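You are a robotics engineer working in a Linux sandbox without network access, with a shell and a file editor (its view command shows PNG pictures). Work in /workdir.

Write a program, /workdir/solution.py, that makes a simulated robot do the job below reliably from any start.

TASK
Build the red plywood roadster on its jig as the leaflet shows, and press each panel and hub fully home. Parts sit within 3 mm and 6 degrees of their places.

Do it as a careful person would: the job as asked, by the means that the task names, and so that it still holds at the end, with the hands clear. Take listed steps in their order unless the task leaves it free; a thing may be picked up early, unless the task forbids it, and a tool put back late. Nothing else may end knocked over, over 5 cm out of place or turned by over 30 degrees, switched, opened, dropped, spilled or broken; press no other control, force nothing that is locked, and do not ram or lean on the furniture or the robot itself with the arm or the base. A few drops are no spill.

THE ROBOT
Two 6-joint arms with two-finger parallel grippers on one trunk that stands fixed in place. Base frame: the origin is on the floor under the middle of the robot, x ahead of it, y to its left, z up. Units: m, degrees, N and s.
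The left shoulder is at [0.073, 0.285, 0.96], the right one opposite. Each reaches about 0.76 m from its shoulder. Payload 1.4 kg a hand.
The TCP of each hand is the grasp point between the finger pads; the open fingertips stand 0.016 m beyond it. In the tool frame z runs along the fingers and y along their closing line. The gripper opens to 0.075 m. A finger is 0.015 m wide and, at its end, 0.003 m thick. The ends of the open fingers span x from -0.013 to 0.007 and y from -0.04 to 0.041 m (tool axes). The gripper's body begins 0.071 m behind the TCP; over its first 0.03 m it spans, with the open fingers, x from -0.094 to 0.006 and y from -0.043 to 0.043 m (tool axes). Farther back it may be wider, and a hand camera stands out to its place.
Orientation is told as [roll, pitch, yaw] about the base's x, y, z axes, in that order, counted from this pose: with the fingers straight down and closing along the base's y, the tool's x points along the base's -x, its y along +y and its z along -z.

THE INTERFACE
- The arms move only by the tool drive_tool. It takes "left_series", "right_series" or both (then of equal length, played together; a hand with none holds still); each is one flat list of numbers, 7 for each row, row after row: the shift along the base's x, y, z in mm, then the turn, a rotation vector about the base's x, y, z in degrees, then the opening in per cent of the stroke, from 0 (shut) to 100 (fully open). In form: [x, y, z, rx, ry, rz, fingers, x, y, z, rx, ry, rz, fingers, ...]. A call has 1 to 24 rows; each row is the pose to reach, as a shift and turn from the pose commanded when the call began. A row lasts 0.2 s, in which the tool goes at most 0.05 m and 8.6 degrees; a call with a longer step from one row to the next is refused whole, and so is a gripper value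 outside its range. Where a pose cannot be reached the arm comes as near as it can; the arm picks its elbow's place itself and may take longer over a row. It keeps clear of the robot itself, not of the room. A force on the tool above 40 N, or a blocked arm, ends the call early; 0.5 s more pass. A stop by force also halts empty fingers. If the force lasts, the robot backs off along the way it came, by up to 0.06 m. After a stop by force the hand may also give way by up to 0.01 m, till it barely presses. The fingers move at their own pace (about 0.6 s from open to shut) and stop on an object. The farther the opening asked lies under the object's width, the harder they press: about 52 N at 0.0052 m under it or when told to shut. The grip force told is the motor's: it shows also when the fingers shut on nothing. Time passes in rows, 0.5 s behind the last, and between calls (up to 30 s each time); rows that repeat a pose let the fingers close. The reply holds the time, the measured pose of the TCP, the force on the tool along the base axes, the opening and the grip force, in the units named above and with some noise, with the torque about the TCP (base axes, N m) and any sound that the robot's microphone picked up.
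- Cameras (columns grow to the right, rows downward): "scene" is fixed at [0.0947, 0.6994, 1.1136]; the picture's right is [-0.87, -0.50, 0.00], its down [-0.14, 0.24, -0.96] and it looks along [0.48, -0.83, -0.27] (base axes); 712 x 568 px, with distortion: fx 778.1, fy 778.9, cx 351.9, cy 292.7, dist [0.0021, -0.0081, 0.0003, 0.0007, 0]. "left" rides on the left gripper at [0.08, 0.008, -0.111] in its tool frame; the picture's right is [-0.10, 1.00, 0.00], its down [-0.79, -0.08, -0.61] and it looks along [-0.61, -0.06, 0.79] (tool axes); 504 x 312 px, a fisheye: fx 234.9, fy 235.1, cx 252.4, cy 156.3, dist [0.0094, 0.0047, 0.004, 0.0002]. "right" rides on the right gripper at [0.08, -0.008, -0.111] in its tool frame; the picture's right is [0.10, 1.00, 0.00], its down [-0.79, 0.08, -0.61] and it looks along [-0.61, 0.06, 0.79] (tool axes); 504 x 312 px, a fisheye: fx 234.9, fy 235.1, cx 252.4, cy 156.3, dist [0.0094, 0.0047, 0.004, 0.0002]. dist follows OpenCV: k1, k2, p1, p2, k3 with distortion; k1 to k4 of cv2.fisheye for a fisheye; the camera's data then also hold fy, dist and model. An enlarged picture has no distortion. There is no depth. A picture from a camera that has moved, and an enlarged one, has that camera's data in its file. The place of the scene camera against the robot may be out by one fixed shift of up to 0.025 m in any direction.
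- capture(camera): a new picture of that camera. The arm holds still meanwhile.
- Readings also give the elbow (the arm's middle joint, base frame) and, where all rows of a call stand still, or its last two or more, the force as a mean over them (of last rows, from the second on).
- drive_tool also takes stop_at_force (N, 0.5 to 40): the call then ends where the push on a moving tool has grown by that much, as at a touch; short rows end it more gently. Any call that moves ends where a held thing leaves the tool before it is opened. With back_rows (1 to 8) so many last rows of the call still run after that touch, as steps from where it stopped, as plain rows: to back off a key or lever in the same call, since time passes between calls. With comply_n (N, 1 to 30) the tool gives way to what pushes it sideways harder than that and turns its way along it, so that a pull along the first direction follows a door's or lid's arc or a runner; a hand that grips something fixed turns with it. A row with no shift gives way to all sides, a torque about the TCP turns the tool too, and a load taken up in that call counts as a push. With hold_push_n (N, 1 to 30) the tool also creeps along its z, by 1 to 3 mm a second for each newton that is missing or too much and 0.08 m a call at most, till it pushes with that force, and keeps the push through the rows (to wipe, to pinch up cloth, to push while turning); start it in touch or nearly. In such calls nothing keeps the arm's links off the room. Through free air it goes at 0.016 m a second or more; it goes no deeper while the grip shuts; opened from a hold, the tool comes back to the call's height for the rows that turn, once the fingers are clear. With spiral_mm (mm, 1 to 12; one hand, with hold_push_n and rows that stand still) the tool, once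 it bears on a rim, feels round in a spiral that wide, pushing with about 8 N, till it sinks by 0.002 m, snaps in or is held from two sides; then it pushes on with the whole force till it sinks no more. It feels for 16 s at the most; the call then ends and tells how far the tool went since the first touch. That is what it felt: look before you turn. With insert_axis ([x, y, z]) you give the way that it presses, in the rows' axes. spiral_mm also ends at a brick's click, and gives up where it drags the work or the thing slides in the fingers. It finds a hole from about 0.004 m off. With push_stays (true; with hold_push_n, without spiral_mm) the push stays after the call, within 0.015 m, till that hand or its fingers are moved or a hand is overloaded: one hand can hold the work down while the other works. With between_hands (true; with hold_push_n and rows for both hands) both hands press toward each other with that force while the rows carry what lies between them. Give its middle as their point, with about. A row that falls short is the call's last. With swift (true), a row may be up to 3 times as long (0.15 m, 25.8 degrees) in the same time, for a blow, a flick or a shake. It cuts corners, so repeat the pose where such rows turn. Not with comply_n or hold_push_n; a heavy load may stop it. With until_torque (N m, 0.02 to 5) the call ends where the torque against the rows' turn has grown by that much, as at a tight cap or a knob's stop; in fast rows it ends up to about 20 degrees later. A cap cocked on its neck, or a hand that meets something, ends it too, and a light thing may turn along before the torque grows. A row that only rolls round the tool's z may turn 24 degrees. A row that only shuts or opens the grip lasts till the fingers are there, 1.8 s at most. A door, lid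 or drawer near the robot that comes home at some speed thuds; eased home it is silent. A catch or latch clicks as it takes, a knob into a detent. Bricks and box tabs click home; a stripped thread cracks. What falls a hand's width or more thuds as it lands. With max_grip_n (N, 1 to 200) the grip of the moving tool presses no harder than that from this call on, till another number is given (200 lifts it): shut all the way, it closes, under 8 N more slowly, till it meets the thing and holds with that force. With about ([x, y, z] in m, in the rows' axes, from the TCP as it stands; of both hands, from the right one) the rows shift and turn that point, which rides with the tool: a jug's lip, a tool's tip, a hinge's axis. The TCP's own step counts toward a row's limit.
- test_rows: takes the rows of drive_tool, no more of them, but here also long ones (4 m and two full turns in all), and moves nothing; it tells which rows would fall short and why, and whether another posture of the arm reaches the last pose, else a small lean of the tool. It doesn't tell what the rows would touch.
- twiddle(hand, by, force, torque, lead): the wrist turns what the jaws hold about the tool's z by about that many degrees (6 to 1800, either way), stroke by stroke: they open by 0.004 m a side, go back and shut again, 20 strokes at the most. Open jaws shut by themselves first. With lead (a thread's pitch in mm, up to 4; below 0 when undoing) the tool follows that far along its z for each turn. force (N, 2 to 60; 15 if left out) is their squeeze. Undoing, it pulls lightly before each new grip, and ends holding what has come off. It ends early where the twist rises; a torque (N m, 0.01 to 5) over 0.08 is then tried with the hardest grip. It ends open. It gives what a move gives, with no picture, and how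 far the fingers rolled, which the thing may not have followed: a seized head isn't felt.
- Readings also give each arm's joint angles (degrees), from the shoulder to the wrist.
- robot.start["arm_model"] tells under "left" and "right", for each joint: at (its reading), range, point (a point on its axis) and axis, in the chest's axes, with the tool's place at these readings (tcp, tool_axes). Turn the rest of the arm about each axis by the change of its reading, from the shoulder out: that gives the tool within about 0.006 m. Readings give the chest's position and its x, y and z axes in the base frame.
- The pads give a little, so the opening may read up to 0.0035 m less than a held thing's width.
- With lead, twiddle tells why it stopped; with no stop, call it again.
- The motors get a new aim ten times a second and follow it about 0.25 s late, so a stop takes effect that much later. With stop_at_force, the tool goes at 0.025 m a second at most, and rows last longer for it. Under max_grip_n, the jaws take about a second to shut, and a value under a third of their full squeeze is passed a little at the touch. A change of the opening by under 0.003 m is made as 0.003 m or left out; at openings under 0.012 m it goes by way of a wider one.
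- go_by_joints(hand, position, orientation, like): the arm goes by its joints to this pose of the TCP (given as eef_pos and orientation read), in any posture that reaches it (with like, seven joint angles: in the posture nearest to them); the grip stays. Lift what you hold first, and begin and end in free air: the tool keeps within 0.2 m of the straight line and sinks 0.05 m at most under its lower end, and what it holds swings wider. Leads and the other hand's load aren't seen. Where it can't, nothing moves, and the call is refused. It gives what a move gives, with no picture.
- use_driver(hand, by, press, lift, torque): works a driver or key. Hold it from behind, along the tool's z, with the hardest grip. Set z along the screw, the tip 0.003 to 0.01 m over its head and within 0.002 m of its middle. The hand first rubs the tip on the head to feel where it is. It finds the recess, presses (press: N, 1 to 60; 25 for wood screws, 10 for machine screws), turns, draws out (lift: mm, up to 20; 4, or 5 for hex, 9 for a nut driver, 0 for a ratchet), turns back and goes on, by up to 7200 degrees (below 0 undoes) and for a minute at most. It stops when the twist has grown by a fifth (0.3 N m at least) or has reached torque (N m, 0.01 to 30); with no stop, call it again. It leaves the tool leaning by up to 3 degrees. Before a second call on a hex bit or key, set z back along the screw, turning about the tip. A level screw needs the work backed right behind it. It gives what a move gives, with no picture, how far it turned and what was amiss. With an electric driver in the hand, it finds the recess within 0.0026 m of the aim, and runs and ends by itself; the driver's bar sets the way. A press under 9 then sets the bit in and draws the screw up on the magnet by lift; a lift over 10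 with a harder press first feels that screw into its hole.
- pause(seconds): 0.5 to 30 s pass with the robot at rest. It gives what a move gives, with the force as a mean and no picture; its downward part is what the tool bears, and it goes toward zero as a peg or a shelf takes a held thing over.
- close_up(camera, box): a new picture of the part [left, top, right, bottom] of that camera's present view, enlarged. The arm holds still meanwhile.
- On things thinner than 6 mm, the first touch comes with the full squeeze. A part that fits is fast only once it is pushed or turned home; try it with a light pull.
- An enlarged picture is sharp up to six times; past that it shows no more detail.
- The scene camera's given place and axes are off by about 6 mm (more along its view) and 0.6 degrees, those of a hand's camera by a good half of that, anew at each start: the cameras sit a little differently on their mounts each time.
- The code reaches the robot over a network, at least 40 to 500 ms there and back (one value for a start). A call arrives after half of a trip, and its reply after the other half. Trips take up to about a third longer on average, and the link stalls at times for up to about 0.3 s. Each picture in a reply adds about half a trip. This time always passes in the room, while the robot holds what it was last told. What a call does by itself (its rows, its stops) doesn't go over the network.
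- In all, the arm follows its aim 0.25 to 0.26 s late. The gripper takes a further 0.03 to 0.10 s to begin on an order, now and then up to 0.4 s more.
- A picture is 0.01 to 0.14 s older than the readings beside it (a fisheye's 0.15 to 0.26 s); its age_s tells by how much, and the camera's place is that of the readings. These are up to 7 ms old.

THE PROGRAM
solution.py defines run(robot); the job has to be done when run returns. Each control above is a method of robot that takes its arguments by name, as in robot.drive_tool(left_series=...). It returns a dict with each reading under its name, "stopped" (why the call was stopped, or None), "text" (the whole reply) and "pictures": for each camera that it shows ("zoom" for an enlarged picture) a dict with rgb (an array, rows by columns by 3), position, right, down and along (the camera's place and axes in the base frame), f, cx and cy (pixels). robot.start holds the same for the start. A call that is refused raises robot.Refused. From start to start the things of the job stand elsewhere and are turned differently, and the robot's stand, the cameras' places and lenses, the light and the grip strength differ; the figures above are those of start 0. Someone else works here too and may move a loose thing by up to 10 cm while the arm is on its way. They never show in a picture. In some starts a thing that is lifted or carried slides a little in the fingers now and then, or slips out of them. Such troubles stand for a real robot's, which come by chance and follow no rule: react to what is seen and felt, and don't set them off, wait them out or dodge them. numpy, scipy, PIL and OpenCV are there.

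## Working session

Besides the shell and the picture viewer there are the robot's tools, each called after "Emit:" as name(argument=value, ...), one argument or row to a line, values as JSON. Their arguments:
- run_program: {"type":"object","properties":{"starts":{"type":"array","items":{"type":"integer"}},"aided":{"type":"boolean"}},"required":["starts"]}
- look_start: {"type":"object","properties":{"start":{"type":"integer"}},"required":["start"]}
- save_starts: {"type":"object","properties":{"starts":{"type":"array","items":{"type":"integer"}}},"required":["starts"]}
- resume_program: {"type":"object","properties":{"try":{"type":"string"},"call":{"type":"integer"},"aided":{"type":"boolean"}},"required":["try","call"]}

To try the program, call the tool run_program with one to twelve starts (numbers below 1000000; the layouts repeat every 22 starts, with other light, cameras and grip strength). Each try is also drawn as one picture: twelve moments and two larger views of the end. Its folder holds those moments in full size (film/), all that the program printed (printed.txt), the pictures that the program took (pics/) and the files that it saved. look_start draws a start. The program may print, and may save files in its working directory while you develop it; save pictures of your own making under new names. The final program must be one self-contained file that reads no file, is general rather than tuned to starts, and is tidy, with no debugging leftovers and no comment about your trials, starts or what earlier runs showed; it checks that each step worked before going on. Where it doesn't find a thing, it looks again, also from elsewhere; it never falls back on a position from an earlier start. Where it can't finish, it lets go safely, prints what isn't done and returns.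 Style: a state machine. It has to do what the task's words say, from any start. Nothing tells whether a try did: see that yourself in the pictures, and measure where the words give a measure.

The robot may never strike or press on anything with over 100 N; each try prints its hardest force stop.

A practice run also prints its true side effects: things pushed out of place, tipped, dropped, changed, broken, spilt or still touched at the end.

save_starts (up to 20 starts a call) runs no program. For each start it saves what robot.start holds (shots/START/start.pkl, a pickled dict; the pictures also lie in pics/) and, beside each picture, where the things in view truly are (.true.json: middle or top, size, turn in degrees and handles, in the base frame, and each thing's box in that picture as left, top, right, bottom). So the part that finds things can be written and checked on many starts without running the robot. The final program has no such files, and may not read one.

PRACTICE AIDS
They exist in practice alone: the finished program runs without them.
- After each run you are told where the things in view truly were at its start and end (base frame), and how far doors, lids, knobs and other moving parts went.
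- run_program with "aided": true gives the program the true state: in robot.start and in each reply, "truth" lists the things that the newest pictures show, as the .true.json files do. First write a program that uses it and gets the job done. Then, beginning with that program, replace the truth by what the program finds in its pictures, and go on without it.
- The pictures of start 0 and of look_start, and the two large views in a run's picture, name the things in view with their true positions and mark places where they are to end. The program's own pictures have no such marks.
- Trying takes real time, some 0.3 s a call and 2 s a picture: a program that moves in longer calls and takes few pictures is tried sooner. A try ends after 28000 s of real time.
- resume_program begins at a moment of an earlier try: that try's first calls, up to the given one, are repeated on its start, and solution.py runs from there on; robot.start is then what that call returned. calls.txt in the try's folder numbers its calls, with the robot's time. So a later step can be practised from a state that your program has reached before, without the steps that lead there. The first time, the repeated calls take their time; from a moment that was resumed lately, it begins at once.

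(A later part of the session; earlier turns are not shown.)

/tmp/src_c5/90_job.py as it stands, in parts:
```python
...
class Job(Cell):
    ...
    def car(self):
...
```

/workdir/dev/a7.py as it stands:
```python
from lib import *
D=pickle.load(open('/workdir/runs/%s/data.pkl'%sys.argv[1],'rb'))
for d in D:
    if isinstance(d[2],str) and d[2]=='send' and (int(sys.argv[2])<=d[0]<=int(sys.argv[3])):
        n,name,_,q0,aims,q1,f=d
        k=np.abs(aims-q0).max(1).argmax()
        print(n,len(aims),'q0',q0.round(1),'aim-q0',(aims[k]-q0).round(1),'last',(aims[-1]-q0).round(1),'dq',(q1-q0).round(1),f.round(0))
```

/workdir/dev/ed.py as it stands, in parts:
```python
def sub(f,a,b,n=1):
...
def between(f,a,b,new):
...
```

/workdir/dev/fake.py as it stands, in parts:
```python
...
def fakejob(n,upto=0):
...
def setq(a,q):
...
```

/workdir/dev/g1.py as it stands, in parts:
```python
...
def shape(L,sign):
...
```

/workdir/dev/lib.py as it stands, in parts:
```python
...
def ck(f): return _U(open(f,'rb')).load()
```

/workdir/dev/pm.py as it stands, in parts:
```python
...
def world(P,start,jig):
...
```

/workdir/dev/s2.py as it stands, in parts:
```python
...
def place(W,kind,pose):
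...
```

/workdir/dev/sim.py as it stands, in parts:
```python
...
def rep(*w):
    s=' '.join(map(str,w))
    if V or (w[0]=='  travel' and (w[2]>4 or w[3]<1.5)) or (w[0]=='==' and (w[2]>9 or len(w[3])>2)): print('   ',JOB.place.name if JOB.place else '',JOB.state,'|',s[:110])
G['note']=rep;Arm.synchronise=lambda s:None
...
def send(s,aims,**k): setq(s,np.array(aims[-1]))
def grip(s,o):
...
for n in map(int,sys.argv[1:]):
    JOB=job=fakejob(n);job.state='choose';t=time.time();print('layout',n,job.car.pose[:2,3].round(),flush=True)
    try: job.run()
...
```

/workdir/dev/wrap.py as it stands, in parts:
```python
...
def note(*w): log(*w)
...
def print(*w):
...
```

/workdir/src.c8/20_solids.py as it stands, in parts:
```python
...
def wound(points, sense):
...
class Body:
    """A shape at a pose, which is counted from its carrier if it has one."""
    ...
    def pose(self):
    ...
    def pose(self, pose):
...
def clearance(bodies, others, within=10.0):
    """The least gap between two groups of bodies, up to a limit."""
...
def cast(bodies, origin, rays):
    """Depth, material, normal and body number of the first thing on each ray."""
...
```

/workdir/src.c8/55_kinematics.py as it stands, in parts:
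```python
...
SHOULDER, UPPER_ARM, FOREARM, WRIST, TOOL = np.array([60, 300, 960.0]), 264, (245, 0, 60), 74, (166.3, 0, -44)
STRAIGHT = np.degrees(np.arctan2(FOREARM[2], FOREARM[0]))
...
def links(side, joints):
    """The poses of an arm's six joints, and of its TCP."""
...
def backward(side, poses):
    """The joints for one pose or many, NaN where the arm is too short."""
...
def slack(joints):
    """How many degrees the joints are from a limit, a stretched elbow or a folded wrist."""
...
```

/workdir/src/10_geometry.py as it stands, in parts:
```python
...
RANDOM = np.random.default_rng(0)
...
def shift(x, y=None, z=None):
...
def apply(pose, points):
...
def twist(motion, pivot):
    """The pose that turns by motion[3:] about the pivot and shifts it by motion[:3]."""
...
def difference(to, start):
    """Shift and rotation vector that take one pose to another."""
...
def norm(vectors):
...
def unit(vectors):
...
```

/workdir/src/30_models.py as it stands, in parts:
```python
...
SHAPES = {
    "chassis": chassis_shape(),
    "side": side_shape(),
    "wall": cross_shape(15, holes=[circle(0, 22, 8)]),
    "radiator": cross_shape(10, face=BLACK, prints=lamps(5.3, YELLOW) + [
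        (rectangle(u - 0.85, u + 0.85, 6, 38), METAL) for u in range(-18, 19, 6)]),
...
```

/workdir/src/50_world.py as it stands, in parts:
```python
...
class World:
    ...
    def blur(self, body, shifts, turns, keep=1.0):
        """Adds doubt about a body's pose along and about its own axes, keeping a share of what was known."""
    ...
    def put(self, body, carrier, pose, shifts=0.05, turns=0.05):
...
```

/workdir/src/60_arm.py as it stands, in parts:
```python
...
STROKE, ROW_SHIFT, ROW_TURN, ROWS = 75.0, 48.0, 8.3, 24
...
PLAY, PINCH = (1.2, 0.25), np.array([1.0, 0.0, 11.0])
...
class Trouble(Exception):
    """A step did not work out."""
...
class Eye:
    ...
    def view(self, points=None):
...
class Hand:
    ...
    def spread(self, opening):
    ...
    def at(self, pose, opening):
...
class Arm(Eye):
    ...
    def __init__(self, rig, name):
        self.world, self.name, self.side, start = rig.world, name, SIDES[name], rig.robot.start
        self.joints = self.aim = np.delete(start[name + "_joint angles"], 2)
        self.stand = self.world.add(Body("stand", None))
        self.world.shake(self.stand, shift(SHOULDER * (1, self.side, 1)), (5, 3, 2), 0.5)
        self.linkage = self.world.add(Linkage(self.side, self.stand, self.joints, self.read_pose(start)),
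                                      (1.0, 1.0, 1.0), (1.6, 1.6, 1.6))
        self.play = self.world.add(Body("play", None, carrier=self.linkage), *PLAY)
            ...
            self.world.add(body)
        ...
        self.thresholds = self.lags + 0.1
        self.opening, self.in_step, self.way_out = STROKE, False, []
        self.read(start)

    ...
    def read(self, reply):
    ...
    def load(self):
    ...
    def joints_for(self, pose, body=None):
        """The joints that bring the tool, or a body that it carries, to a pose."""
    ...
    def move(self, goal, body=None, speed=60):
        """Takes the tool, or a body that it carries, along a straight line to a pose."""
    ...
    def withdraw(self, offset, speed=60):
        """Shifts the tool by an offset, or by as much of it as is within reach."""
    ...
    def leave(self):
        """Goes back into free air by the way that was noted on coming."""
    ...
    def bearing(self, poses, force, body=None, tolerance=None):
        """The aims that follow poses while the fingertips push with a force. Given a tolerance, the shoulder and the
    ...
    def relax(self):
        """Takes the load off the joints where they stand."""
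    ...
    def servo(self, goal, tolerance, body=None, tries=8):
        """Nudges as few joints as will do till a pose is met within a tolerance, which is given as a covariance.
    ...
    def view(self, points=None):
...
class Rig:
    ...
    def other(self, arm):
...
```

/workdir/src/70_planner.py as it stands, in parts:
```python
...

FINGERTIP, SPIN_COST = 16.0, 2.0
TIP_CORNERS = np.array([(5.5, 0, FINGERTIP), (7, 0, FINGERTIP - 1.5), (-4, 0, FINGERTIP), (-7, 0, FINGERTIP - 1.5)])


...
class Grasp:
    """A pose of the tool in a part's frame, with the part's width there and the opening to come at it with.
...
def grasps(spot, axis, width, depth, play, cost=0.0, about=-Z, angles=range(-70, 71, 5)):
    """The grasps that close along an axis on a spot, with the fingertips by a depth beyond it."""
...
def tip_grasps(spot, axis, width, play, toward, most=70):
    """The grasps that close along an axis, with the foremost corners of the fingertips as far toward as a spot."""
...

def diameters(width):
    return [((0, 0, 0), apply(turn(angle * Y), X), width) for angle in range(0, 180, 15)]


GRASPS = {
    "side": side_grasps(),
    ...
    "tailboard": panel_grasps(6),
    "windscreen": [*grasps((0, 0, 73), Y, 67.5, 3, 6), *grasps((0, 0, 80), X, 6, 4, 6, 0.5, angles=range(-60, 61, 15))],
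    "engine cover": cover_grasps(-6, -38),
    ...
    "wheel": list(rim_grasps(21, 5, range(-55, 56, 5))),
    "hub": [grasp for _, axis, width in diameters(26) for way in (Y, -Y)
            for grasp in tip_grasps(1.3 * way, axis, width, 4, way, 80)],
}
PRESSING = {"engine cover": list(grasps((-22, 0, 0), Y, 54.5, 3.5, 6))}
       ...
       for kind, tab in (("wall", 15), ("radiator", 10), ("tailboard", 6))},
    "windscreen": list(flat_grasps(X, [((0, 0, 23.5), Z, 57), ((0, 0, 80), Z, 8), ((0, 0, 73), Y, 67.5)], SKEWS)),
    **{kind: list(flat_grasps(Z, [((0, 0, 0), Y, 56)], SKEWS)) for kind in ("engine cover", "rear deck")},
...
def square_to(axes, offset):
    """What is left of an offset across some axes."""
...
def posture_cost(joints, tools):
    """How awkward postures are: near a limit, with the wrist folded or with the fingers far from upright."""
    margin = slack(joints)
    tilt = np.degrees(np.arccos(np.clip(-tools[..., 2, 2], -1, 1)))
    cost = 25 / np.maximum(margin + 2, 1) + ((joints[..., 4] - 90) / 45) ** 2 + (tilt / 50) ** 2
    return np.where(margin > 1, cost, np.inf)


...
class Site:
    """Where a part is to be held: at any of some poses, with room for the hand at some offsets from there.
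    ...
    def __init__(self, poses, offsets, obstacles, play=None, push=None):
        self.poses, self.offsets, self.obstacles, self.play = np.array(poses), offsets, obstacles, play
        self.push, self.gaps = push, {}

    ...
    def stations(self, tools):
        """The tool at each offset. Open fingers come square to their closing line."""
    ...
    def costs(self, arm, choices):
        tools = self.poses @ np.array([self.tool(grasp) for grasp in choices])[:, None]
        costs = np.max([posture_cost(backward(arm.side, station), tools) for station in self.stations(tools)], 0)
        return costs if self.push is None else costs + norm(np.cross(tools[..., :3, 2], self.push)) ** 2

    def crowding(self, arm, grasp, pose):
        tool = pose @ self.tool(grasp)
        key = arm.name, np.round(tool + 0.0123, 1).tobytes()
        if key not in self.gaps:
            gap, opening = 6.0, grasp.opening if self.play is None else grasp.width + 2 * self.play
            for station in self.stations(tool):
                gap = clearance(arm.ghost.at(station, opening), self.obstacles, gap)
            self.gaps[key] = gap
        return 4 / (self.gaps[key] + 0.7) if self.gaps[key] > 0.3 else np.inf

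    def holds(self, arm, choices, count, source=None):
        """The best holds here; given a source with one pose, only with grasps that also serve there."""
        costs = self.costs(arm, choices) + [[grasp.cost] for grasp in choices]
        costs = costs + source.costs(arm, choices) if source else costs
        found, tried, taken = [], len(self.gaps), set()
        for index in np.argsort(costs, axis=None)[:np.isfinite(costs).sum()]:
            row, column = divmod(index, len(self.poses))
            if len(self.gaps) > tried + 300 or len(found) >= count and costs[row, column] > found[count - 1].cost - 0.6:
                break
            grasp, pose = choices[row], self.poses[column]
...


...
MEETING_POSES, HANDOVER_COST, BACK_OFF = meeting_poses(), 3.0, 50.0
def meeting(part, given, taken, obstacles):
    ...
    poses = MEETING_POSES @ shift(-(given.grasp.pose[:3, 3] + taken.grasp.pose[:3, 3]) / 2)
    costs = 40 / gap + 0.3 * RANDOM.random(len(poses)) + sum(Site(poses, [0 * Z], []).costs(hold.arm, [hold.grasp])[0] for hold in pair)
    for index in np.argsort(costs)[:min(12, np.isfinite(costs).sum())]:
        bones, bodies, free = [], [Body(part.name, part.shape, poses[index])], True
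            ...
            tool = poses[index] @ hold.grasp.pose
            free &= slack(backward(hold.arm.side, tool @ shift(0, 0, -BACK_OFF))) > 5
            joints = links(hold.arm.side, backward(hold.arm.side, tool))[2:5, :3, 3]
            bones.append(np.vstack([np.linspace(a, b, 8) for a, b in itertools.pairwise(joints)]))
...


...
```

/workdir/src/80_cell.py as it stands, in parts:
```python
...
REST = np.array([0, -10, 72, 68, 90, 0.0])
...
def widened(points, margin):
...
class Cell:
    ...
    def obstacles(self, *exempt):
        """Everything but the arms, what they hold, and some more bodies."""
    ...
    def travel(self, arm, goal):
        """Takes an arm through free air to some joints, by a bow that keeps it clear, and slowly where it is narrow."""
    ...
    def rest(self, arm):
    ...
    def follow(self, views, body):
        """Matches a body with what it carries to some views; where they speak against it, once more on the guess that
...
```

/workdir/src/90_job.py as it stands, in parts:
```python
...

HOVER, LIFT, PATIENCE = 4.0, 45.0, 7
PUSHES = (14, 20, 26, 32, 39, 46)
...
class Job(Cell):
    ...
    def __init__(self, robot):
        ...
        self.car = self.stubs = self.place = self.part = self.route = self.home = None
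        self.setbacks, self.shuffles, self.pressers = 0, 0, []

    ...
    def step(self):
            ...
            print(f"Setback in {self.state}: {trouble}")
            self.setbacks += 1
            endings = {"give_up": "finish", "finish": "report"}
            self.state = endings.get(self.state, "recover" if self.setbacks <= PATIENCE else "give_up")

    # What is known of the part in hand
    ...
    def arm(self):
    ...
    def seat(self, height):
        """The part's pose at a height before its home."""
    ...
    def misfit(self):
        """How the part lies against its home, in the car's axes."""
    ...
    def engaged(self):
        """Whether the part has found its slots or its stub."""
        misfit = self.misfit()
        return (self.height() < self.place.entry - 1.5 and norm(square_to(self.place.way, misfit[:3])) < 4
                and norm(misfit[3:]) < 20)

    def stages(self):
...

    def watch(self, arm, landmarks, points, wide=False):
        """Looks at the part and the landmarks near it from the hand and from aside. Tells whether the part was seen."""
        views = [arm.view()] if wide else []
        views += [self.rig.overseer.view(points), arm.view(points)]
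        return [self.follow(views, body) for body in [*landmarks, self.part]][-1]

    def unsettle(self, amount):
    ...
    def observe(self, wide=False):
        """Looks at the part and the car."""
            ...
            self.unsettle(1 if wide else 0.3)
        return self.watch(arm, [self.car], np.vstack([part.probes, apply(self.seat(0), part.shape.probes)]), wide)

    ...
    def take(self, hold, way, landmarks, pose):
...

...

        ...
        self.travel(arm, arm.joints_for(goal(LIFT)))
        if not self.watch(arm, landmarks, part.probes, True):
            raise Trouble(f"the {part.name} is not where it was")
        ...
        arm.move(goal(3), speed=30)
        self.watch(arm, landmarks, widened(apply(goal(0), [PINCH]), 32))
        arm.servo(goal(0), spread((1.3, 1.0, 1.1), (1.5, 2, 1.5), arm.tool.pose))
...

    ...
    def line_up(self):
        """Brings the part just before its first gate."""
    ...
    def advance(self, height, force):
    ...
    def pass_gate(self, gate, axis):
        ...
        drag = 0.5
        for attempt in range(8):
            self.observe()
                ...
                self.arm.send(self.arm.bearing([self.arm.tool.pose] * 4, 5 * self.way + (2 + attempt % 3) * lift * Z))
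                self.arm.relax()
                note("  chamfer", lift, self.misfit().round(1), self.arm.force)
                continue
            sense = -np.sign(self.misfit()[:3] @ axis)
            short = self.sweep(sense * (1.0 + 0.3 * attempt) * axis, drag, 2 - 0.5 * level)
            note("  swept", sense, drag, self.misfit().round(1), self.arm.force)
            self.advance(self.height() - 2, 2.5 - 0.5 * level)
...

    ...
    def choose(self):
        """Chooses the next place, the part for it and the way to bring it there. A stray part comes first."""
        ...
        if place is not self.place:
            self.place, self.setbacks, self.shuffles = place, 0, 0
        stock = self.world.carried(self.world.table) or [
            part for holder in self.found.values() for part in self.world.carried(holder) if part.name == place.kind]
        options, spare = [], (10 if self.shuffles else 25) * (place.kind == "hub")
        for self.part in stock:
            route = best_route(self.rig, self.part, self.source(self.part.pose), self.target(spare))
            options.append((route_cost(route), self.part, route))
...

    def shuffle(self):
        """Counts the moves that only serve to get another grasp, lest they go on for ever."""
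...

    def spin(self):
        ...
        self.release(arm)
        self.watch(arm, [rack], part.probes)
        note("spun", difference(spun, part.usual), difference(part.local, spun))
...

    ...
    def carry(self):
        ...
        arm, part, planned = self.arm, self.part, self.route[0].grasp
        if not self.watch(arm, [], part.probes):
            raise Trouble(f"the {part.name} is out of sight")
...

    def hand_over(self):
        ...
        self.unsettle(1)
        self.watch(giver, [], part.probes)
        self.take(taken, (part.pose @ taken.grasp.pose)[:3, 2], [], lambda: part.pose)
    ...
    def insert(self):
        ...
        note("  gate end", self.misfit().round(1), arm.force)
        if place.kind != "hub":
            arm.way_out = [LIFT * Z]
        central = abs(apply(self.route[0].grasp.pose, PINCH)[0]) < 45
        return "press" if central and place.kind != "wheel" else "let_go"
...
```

View /tmp/m.png

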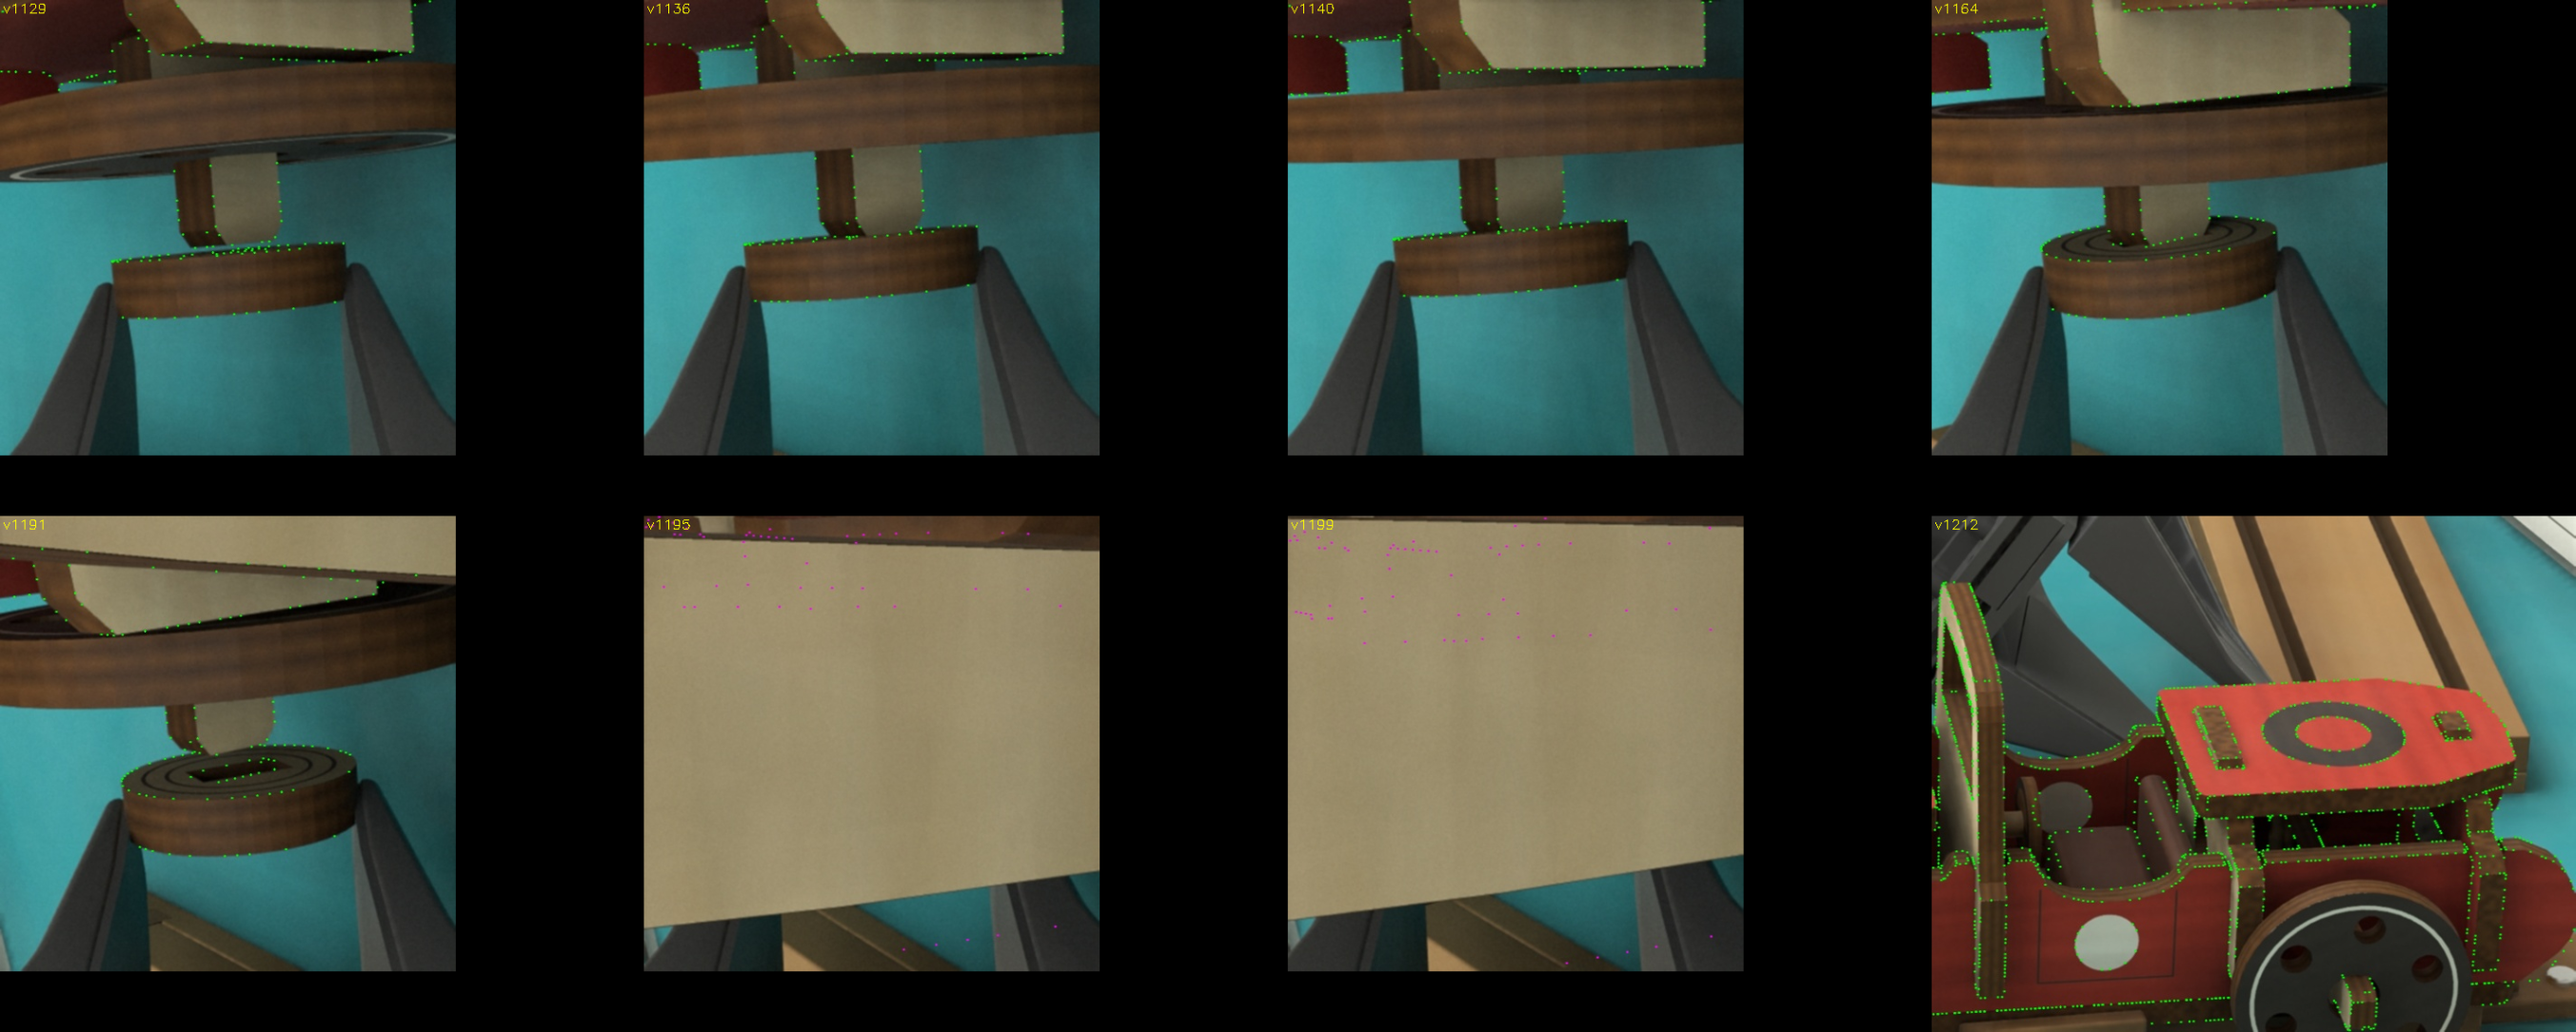

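```bash
cd /workdir/dev; python3 a7.py 037_start34 1297 1310 | sed 's/  */ /g'; cat > a8.py <<'E'
from lib import *
n,j=ck('/workdir/runs/037_start34/ck1297.pkl')
if j.state=='choose': j.choose()
h=j.route[0]; arm=h.arm
t=j.part.pose@h.grasp.approach
for b in (0,20,45):
    g=shift(-square_to(t[:3,1],-Z)*b)@t
    print(b,backward(arm.side,g),arm.joints_for(g))
print(arm.joints,j.part.pose[:3,3])
st=pickle.load(open('/workdir/shots/34/start.pkl','rb'))
print([ (k,v['range'] if isinstance(v,dict) and 'range' in v else None) for k,v in st['arm_model']['left'].items()] if isinstance(st['arm_model']['left'],dict) else st['arm_model']['left'])
print([x['range'] for x in st['arm_model']['left']['joints']])
E
python3 a8.py; grep -n "1303\|1304\|1305\|1306" ../runs/037_start34/calls.txt | cut -c1-200
```

```text
1300 19 q0 [ 30.6 35.1 96.1 52.2 97.2 -58.1] aim-q0 [-31.1 -46.2 -25. 17.1 -8.5 58.9] last [-30.6 -45.3 -24.2 15.8 -7.1 58.1] dq [-30.2 -45.8 -23.9 15.5 -6.7 58.3] [-0. 2. -3.]
1302 4 q0 [ 0.3 -10.1 72.5 67.9 90. 0.3] aim-q0 [0. 0. 0. 0. 0. 0.] last [0. 0. 0. 0. 0. 0.] dq [0. 0. 0. 0. 0. 0.] [ 0. 0. -0.]
1309 14 q0 [ 0.4 -10.7 72.1 67.7 90.5 0.2] aim-q0 [-7.5 34.1 2.1 16.9 -0. -4.8] last [-7. 32.5 1.3 15.5 -0. -4. ] dq [-6.8 32.8 1.6 15.6 0.3 -3.7] [ 1. -0. 0.]
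1310 4 q0 [-6.4 22.1 73.7 83.3 90.8 -3.5] aim-q0 [-0.2 -0.3 -0.3 -0.1 -0.3 -0.3] last [-0.2 -0.3 -0.3 -0.1 -0.3 -0.3] dq [0. 0. 0. 0. 0. 0.] [1. 0. 1.]
0 [  64.     72.21   43.7    55.64  108.07 -115.58] [  64.29   70.79   45.64   53.63  105.65 -118.33]
20 [  64.     70.57   42.38   58.61  108.07 -115.58] [  64.28   69.12   44.34   56.59  105.65 -118.34]
45 [  64.     69.11   39.55   62.89  108.07 -115.58] [  64.27   67.61   41.62   60.83  105.65 -118.35]
[  0.3 -10.2  72.5  67.9  90.    0.3] [ 399.95 -171.96  759.83]
[('at', None), ('range', None), ('point', None), ('axis', None), ('slides', None), ('tcp', None), ('tool_axes', None)]
989:989 1305.3 s drive_tool
990:990 1305.5 s capture
991:991 1305.6 s close_up
992:992 1305.8 s close_up
1303:1303 1737.5 s test_rows
1304:1304 1737.8 s test_rows
1305:1305 1743.2 s drive_tool
1306:1306 1745.2 s drive_toolTraceback (most recent call last):
  File "/workdir/dev/a8.py", line 12, in <module>
    print([x['range'] for x in st['arm_model']['left']['joints']])
                               ~~~~~~~~~~~~~~~~~~~~~~~^^^^^^^^^^
KeyError: 'joints'
```

```bash
cd /workdir; sed -n 1,400p src/20_solids.py | sed -n '/^class Body/,$p'; cat src/10_geometry.py | sed -n 20,97p | grep "^def "
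```

```text
class Body:
    """A shape at a pose, which is counted from its carrier if it has one."""

    def __init__(self, name, shape, local=None, carrier=None):
        self.name, self.shape, self.carrier = name, shape, carrier
        self.local = self.usual = np.eye(4) if local is None else local

    @property
    def pose(self):
        return self.local if self.carrier is None else self.carrier.pose @ self.local

    @pose.setter
    def pose(self, pose):
        self.local = pose if self.carrier is None else inverse(self.carrier.pose) @ pose

    @property
    def middle(self):
        return apply(self.pose, self.shape.middle)

    def attach(self, carrier):
        pose = self.pose
        self.carrier = carrier
        self.pose = pose

    def effect(self, pivot):
        """How an error along and about the body's own axes moves it, as a motion about the pivot."""
        axes, lever = self.pose[:3, :3], pivot - self.pose[:3, 3]
        return np.block([[axes, np.radians(np.cross(axes.T, lever).T)], [0 * axes, axes]])

    def correct(self, error):
        self.local = self.local @ shift(error[:3]) @ turn(error[3:])

    @property
    def probes(self):
        return apply(self.pose, self.shape.probes)

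    def distance(self, points, within):
        """How far the nearest of the points lies outside the body, up to a limit."""
        local = apply(inverse(self.pose), points)
        local = local[(np.abs(local - self.shape.middle) < self.shape.extent + within).all(1)]
        return min(slab.distance(local, within) for slab in self.shape.slabs) if len(local) else within


def clearance(bodies, others, within=10.0):
    """The least gap between two groups of bodies, up to a limit."""
    for other in others:
        near = [body for body in bodies
                if norm(body.middle - other.middle) < body.shape.radius + other.shape.radius + within]
        if near and within > 0:
            within = other.distance(np.vstack([body.probes for body in near]), within)
            within = min(body.distance(other.probes, within) for body in near) if other.name != "table" else within
    return within


def cast(bodies, origin, rays):
    """Depth, material, normal and body number of the first thing on each ray."""
    depth, colour = np.full(len(rays), np.inf), np.zeros(len(rays), np.uint8)
    normal, owner = np.zeros_like(rays), np.full(len(rays), -1)
    for number, body in enumerate(bodies):
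        to = body.middle - origin
        near = np.flatnonzero(norm(np.cross(rays, to)) < body.shape.radius)
        for slab in body.shape.slabs if len(near) else ():
            pose = body.pose @ slab.pose
            hit, reach, material, facing = slab.hit(apply(inverse(pose), origin), rays[near] @ pose[:3, :3],
                                                    depth[near])
            hit = near[hit]
            depth[hit], colour[hit], normal[hit], owner[hit] = reach, material, facing @ pose[:3, :3].T, number
    return depth, colour, normal, owner


def shaded(colour, normal):
    return COLOURS[colour] * (0.66 + 0.34 * normal[:, 2:])


def turn(vector):
def shift(x, y=None, z=None):
def frame(u, v, origin=(0, 0, 0)):
def inverse(pose):
def apply(pose, points):
def twist(motion, pivot):
def difference(to, start):
def moved(pose, motion):
def line(start, goal, speed):
def norm(vectors):
def unit(vectors):
def heading(vector):
def spread(shifts, turns, axes=None):
def whitening(covariance):
```

```bash
cd /workdir/dev; cat ed.py
cat > e101.py <<'E'
from ed import *
sub(70,'''    """How awkward postures are: near a limit, with the wrist folded or with the fingers far from upright."""
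    margin = slack(joints)
    tilt = np.degrees(np.arccos(np.clip(-tools[..., 2, 2], -1, 1)))
    cost = 25 / np.maximum(margin + 2, 1) + ((joints[..., 4] - 90) / 45) ** 2 + (tilt / 50) ** 2
    return np.where(margin > 1, cost, np.inf)''','''    """How awkward postures are: few degrees or mm from a limit, with the wrist folded or the fingers far from upright."""
    margin = np.fmin(slack(joints), 0.02 * (joints[..., 2] - STRAIGHT) ** 2)
    tilt = np.degrees(np.arccos(np.clip(-tools[..., 2, 2], -1, 1)))
    cost = 22 / np.maximum(margin - 1, 1) + ((joints[..., 4] - 90) / 45) ** 2 + (tilt / 50) ** 2
    return np.where(margin > 2.5, cost, np.inf)''')
sub(70,'''posture_cost(backward(arm.side, station), tools) for station in self.stations(tools)], 0)
''','''posture_cost(arm.joints_for(station), tools) for station in self.stations(tools)], 0)
        costs += arm.handicap
''')
between(70,'    def crowding(self','    def holds(self','''    def crowding(self, arm, grasp, pose):
        """The cost of having little room for the fingers and the hand, and things in front of the camera."""
        tool = pose @ self.tool(grasp)
        key = arm.name, np.round(tool + 0.0123, 1).tobytes()
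        if key not in self.crowdings:
            fingers, hand, hidden = 6.0, 18.0, 0.0
            for station in self.stations(tool):
                bodies = arm.ghost.at(station, grasp.opening if self.play is None else grasp.width + 2 * self.play)
                fingers, hand = clearance(bodies[:2], self.obstacles, fingers), clearance(bodies[2:], self.obstacles, hand)
                if min(fingers, hand / 3) < 0.3:
                    self.crowdings[key] = np.inf
                    return np.inf
                eye = apply(station, arm.mount[:3, 3])
                rays = apply(station, SIGHT) - eye
                hidden = max(hidden, np.mean(cast(self.obstacles, eye, unit(rays))[0] < 0.7 * norm(rays)))
            self.crowdings[key] = 4 / (fingers + 0.7) + 18 / (hand + 2) - 0.9 + 12 * hidden
        return self.crowdings[key]

''')
sub(70,'self.push, self.gaps = push, {}','self.push, self.crowdings = push, {}')
sub(70,'[], len(self.gaps), set()','[], len(self.crowdings), set()')
sub(70,'''            if len(self.gaps) > tried + 300 or len(found) >= count and costs[row, column] > found[count - 1].cost - 0.6:
''','''            enough = len(found) >= count and costs[row, column] > found[count - 1].cost - 0.6
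            if enough or len(self.crowdings) > tried + 300:
''')
sub(70,'slack(backward(hold.arm.side, tool @ shift(0, 0, -BACK_OFF))) > 5','slack(hold.arm.joints_for(tool @ shift(0, 0, -BACK_OFF))) > 5')
sub(70,'links(hold.arm.side, backward(hold.arm.side, tool))','links(hold.arm.side, hold.arm.joints_for(tool))')
sub(70,'''    costs = 40 / gap + 0.3 * RANDOM.random(len(poses)) + sum(Site(poses, [0 * Z], []).costs(hold.arm, [hold.grasp])[0] for hold in pair)
''','''    costs = sum(Site(poses, [0 * Z], []).costs(hold.arm, [hold.grasp])[0] - hold.arm.handicap for hold in pair)
    costs += 40 / gap + 0.3 * RANDOM.random(len(poses))
''')
sub(70,'''FINGERTIP, SPIN_COST = 16.0, 2.0
''','''FINGERTIP, SPIN_COST = 16.0, 2.0
SIGHT = np.array([(x, y, FINGERTIP) for x in (-12, 3, 18) for y in (-14, 0, 14)], float)
''')
sub(70,'grasps((0, 0, 73), Y, 67.5, 3, 6)','grasps((0, 0, 70), Y, 69, 3.5, 6)')
sub(70,'((0, 0, 73), Y, 67.5)','((0, 0, 68), Y, 69)')
sub(60,'self.opening, self.in_step, self.way_out = STROKE, False, []','self.opening, self.in_step, self.way_out, self.handicap = STROKE, False, [], 0')
E
python3 e101.py; cat t9.py
```

```text
def sub(f,a,b,n=1):
    f='/workdir/src/'+[x for x in __import__('os').listdir('/workdir/src') if x.startswith(str(f))][0] if isinstance(f,int) else f
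    s=open(f).read(); assert a in s,(f,a); open(f,'w').write(s.replace(a,b,n))
def between(f,a,b,new):
    f='/workdir/src/'+[x for x in __import__('os').listdir('/workdir/src') if x.startswith(str(f))][0] if isinstance(f,int) else f
    s=open(f).read(); i=s.index(a); j=s.index(b,i+1) if b else len(s); open(f,'w').write(s[:i]+new+s[j:])
from fake import *
for n in map(int,sys.argv[1:]):
  job=fakejob(n,13);s='%2d '%n;t0=time.time()
  for k in range(13,17):
    job.choose();r=job.route;g=r[0].grasp
    sp=difference(g.approach@inverse(g.pose),np.eye(4))[4]
    T=r[-1].pose@r[-1].grasp.pose
    s+='| %-4s %4.1f sp%3.0f z%s '%(''.join(h.arm.name[0] for h in r),route_cost(r),sp,str(T[:3,2].round(1)).replace('0.','.').replace(' ',''))
    build(job,job.place,job.part)
  print(s,'%.0fs'%(time.time()-t0),flush=True)
```

```bash
cd /workdir/dev; cat > e102.py <<'E'
from ed import *
sub(70,'''def diameters(width):''','''def shoves(holder, way, near):
    """The poses of the shut fingers beside a rack or stand, from which to push it along a way, best near a point."""
    outline, way = wound(holder.shape.slabs[0].rings[0], 1), way @ holder.pose[:3, :3]
    for start, run in zip(outline, np.roll(outline, -1, axis=0) - outline):
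        inward = unit(np.r_[-run[1], run[0], 0])
        for spot in np.linspace(start, start + run, int(norm(run) / 8))[1:-1] if inward @ way > 0.6 else ():
            spot = np.r_[spot, 6] - 10 * inward
            for grasp in tip_grasps(spot, way, 0, 0, -Z, 50):
                yield Grasp(grasp.pose, 0, 0, norm(apply(holder.pose, spot) - near) / 25)


def diameters(width):''')
sub(90,'HOVER, LIFT, PATIENCE = 4.0, 45.0, 7','HOVER, LIFT, SHOVE, PATIENCE = 4.0, 45.0, 18.0, 7')
sub(90,'self.setbacks, self.shuffles, self.pressers = 0, 0, []','self.setbacks, self.shuffles, self.pressers, self.shoved = 0, 0, [], []')
sub(90,'''            self.setbacks += 1
''','''            self.setbacks += 1
            if self.route:
                self.arm.handicap += 2
''')
sub(90,'''        return (self.height() < self.place.entry - 1.5 and norm(square_to(self.place.way, misfit[:3])) < 4
                and norm(misfit[3:]) < 20)
''','''        return (self.height() < self.place.entry - (3 if self.place.level else 1.5)
                and norm(square_to(self.place.way, misfit[:3])) < 4 and norm(misfit[3:]) < 20)

    def in_the_way(self):
        """The rack or stand that leaves no room to bring a wheel to its stub, if it may be pushed any farther."""
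        ghosts = [Body("ghost", SHAPES[self.place.kind], self.car.pose @ shift(offset) @ self.place.poses[0])
                  for offset in (0 * Z, -self.place.way * (self.place.entry + HOVER + 2))]
        return next((holder for holder in self.found.values() if self.place.kind == "wheel" and holder.name != "jig"
                     and self.shoved.count(holder) < 2 and clearance(ghosts, [holder]) < 5), None)
''')
sub(90,'''    def watch(self, arm, landmarks, points, wide=False):
        """Looks at the part and the landmarks near it from the hand and from aside. Tells whether the part was seen."""
        views = [arm.view()] if wide else []
        views += [self.rig.overseer.view(points), arm.view(points)]
        return [self.follow(views, body) for body in [*landmarks, self.part]][-1]
''','''    def watch(self, arm, bodies, points, wide=False):
        """Looks at some bodies from a hand and from aside. Tells whether the last of them was seen."""
        views = [arm.view()] if wide else []
        views += [self.rig.overseer.view(points), arm.view(points)]
        return [self.follow(views, body) for body in bodies][-1]
''')
sub(90,'self.watch(arm, [self.car], np.vstack','self.watch(arm, [self.car, part], np.vstack')
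sub(90,'self.watch(arm, landmarks, part.probes, True)','self.watch(arm, [*landmarks, part], part.probes, True)')
sub(90,'self.watch(arm, landmarks, widened','self.watch(arm, [*landmarks, part], widened')
sub(90,'self.watch(arm, [rack], part.probes)','self.watch(arm, [rack, part], part.probes)')
sub(90,'self.watch(arm, [], part.probes)','self.watch(arm, [part], part.probes)')
sub(90,'self.watch(giver, [], part.probes)','self.watch(giver, [part], part.probes)')
between(90,'        for attempt in range(8):','            sense = -np.sign','''        for attempt in range(9):
            if not self.observe() and level:
                raise Trouble(f"the {self.place.name} is out of sight")
            note("  gate", gate, self.misfit().round(1), self.arm.force)
            if self.height() < gate - 2:
                return
            if level and (abs(self.misfit()[2]) > 1.4 or attempt == 5):
                self.arm.move(self.seat(gate + HOVER - 1), self.part, 30)
                self.line_up()
                self.advance(gate - 4, 0.01)
                drag = 0.5
                continue
            if level and self.height() < gate - (0.6, 0, 2)[attempt % 3]:
                lift = -np.sign(self.misfit()[2]) * (-1) ** (attempt in (3, 7))
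                self.arm.send(self.arm.bearing([self.arm.tool.pose] * 4, 5 * self.way + (2 + attempt % 3) * lift * Z))
                self.arm.relax()
                note("  chamfer", lift, self.misfit().round(1), self.arm.force)
                continue
''')
sub(90,'''            self.place, self.setbacks, self.shuffles = place, 0, 0
''','''            self.place, self.setbacks, self.shuffles = place, 0, 0
            for arm in self.rig.arms:
                arm.handicap = 0
        if self.in_the_way():
            return "make_room"
''')
sub(90,'''    def shuffle(self):''','''    def make_room(self):
        """Pushes a rack or stand a little away from the car, with the shut fingers."""
        holder, self.part, self.route = self.in_the_way(), None, None
        self.shoved.append(holder)
        choices = list(shoves(holder, -self.way, apply(self.car.pose, self.place.poses[0][:3, 3])))
        site = Site([holder.pose], [0 * Z, 20 * Z, LIFT * Z], self.obstacles(), 0)
        holds = [hold for arm in self.rig.arms for hold in site.holds(arm, choices, 1)]
        if not holds:
            raise Trouble(f"the {holder.name} is in the way and out of reach")
        hold = min(holds, key=lambda hold: hold.cost)
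        arm, tool = hold.arm, hold.grasp.pose
        note("== shove", holder.name, arm.name, hold.cost)
        self.rest(self.rig.other(arm))
        arm.grip(0)
        self.travel(arm, arm.joints_for(shift(LIFT * Z) @ holder.pose @ tool))
        self.watch(arm, [self.car, holder], widened(apply(holder.pose @ tool, [PINCH]), 60), True)
        arm.way_out = [LIFT * Z]
        for height in (20, 0):
            goal = shift(height * Z) @ holder.pose @ tool
            arm.move(goal, speed=30)
            arm.servo(goal, spread(2.5, 4), tries=3)
        arm.move(shift(-(SHOVE + 7) * self.way) @ goal, speed=20)
        arm.withdraw(4 * self.way, 20)
        arm.leave()
        before = holder.pose
        holder.pose = shift(-SHOVE * self.way) @ holder.pose
        self.world.blur(holder, (6, 6, 0), (0, 0, 6))
        self.watch(arm, [self.car, holder], holder.probes, True)
        note("== shoved", difference(holder.pose, before))
        return "choose"

    def shuffle(self):''')
sub(90,'''        if place.kind != "hub":
            arm.way_out = [LIFT * Z]
        central''','''        central''')
sub(90,'''            arm.relax()
            self.observe()
        self.world.put(part, self.stubs''','''            arm.relax()
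            if not (self.observe() and self.engaged() or self.rig.snapped):
                raise Trouble(f"the {place.name} is not in its place")
        if place.kind != "hub":
            arm.way_out = [LIFT * Z]
        self.world.put(part, self.stubs''')
sub(70,'''    "hub": [grasp for _, axis, width in diameters(26) for way in (Y, -Y)
            for grasp in tip_grasps(1.3 * way, axis, width, 4, way, 80)],
''','''    "hub": list(hub_grasps()),
''')
sub(70,'''GRASPS = {''','''def hub_grasps():
    """The grasps across a hub's diameters. Those that show the camera only its rim cost more."""
    for (_, axis, width), way in itertools.product(diameters(26), (Y, -Y)):
        for grasp in tip_grasps(1.3 * way, axis, width, 4, way, 80):
            grasp.cost = max(0, 2 - 6 * abs(unit(apply(grasp.pose, (80, 0, -111)))[1]))
            yield grasp


GRASPS = {''')
E
python3 e102.py; grep -n "def wound" -A6 ../src/20_solids.py; grep -n "^def block" -A5 ../src/20_solids.py; python3 - <<'E'
import re
s=open('/workdir/dev/sim.py').read()
s=s.replace("JOB=job=fakejob(n);","JOB=job=fakejob(n);perturb(job,n);")
s=s.replace("for n in map(int","""def perturb(job,n):
    if not os.environ.get('PERT'): return
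    r=np.random.default_rng(n+int(os.environ['PERT']))
    for a in job.rig.arms:
        a.linkage.offsets=r.normal(0,(.7,.7,.7,1.4,1.4,1.4));a.stand.local=shift(r.normal(0,(4,3,2)))@twist(np.r_[0,0,0,r.normal(0,.4,3)],SHOULDER*(1,a.side,1));setq(a,REST)
for n in map(int""")
s=s.replace("(w[0]=='==' and","w[0]=='== shove' or (w[0]=='==' and")
open('/workdir/dev/sim.py','w').write(s)
E
(PERT=1 python3 sim.py 12 15 18 8 2 > /tmp/s1.txt 2>&1 &) ; PERT=1 timeout 570 python3 sim.py 9 14 5 0 19 > /tmp/s2.txt 2>&1; cat /tmp/s1.txt /tmp/s2.txt
```

```text
27:def wound(points, sense):
28-    ring = np.array(points, float)
29-    after = np.roll(ring, -1, axis=0)
30-    area = np.sum(ring[:, 0] * after[:, 1] - ring[:, 1] * after[:, 0])
31-    return ring if area * sense > 0 else ring[::-1]
32-
33-
150:def block(x0, x1, y0, y1, z0, z1, colour):
151-    return Taper((x0, x1, y0, y1, z0), (x0, x1, y0, y1, z1), colour)
152-
153-
154-class Shape:
155-    """Slabs joined rigidly, with points along their edges."""
layout 12 [508.   1.]
    right side choose | == right side 11.7 ['left', 'left']
    tailboard choose | == tailboard 23.0 ['left', 'left']
rear left wheel make_room ['    outline, way = wound(holder.shape.slabs[0].rings[0], 1), way @ holder.pose[:3, :3]', '                         ^^^^^^^^^^^^^^^^^^^^^^^^^^^', "AttributeError: 'Taper' object has no attribute 'rings'. Did you mean: 'lines'?"]
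    10s
layout 15 [508. 100.]
    left side choose | == left side 20.7 ['left', 'right', 'right']
    right side choose | == right side 20.8 ['left', 'right', 'right']
    rear deck choose | == rear deck 26.7 ['right', 'right']
front left wheel make_room ['    outline, way = wound(holder.shape.slabs[0].rings[0], 1), way @ holder.pose[:3, :3]', '                         ^^^^^^^^^^^^^^^^^^^^^^^^^^^', "AttributeError: 'Taper' object has no attribute 'rings'. Did you mean: 'lines'?"]
    33s
layout 18 [558.  -1.]
    left side choose | == left side 18.2 ['left', 'right', 'right']
    right side choose | == right side 20.1 ['left', 'right', 'right']
    tailboard choose | == tailboard 18.4 ['left', 'left']
    rear deck choose | == rear deck 16.0 ['right', 'right']
rear left wheel make_room ['    outline, way = wound(holder.shape.slabs[0].rings[0], 1), way @ holder.pose[:3, :3]', '                         ^^^^^^^^^^^^^^^^^^^^^^^^^^^', "AttributeError: 'Taper' object has no attribute 'rings'. Did you mean: 'lines'?"]
    15s
layout 8 [ 508. -100.]
rear left wheel make_room ['    outline, way = wound(holder.shape.slabs[0].rings[0], 1), way @ holder.pose[:3, :3]', '                         ^^^^^^^^^^^^^^^^^^^^^^^^^^^', "AttributeError: 'Taper' object has no attribute 'rings'. Did you mean: 'lines'?"]
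    6s
layout 2 [558. 100.]
    left side choose | == left side 20.9 ['left', 'right', 'right']
    right side choose | == right side 19.7 ['left', 'right', 'right']
    tailboard choose | == tailboard 10.3 ['left', 'left']
    rear deck choose | == rear deck 46.1 ['right', 'left', 'right', 'left', 'left']
Setback in hand_over: the left arm finds no free way
Setback in hand_over: the left arm finds no free way
    engine cover choose | == engine cover 13.4 ['right', 'right']
    rear right wheel choose | == rear right wheel 14.2 ['left', 'left']
    rear left hub choose | == rear left hub 23.6 ['right', 'left', 'left']
    rear right hub choose | == rear right hub 16.1 ['right', 'right']
    rear right hub choose | == rear right hub 14.1 ['right', 'right']
    front left hub choose | == front left hub 25.0 ['right', 'left', 'left']
    front right hub choose | == front right hub 23.3 ['right', 'left', 'left']
The roadster is built.
    79s
layout 9 [509.  99.]
    left side choose | == left side 20.9 ['left', 'right', 'right']
    right side choose | == right side 21.1 ['left', 'right', 'right']
    rear deck choose | == rear deck 22.7 ['right', 'right']
    engine cover choose | == engine cover 12.7 ['right', 'right']
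rear right wheel make_room ['    outline, way = wound(holder.shape.slabs[0].rings[0], 1), way @ holder.pose[:3, :3]', '                         ^^^^^^^^^^^^^^^^^^^^^^^^^^^', "AttributeError: 'Taper' object has no attribute 'rings'. Did you mean: 'lines'?"]
    27s
layout 14 [508.  48.]
    right side choose | == right side 17.5 ['left', 'right', 'right']
front right wheel make_room ['    outline, way = wound(holder.shape.slabs[0].rings[0], 1), way @ holder.pose[:3, :3]', '                         ^^^^^^^^^^^^^^^^^^^^^^^^^^^', "AttributeError: 'Taper' object has no attribute 'rings'. Did you mean: 'lines'?"]
    30s
layout 5 [508. -99.]
rear left wheel make_room ['    outline, way = wound(holder.shape.slabs[0].rings[0], 1), way @ holder.pose[:3, :3]', '                         ^^^^^^^^^^^^^^^^^^^^^^^^^^^', "AttributeError: 'Taper' object has no attribute 'rings'. Did you mean: 'lines'?"]
    7s
layout 0 [508. -51.]
    rear deck choose | == rear deck 9.5 ['right', 'right']
    rear left hub choose | == rear left hub 17.7 ['right', 'right']
    rear left hub choose | == rear left hub 15.1 ['right', 'right']
    rear right hub choose | == rear right hub 9.4 ['right', 'right']
    front left hub choose | == front left hub 9.2 ['right', 'right']
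The roadster is built.
    40s
layout 19 [ 558. -101.]
    left side choose | == left side 24.4 ['left', 'right', 'right']
    right side choose | == right side 36.1 ['left', 'right', 'left', 'left']
    tailboard choose | == tailboard 9.7 ['right', 'right']
    engine cover choose | == engine cover 10.9 ['right', 'right']
    rear left wheel choose | == rear left wheel 9.1 ['right', 'right']
    rear left hub choose | == rear left hub 18.0 ['right', 'right']
    rear left hub choose | == rear left hub 15.3 ['right', 'right']
    rear right hub choose | == rear right hub 11.4 ['right', 'right']
    rear right hub choose | == rear right hub 9.4 ['right', 'right']
    front left hub choose | == front left hub 10.1 ['right', 'right']
The roadster is built.
    55s
```

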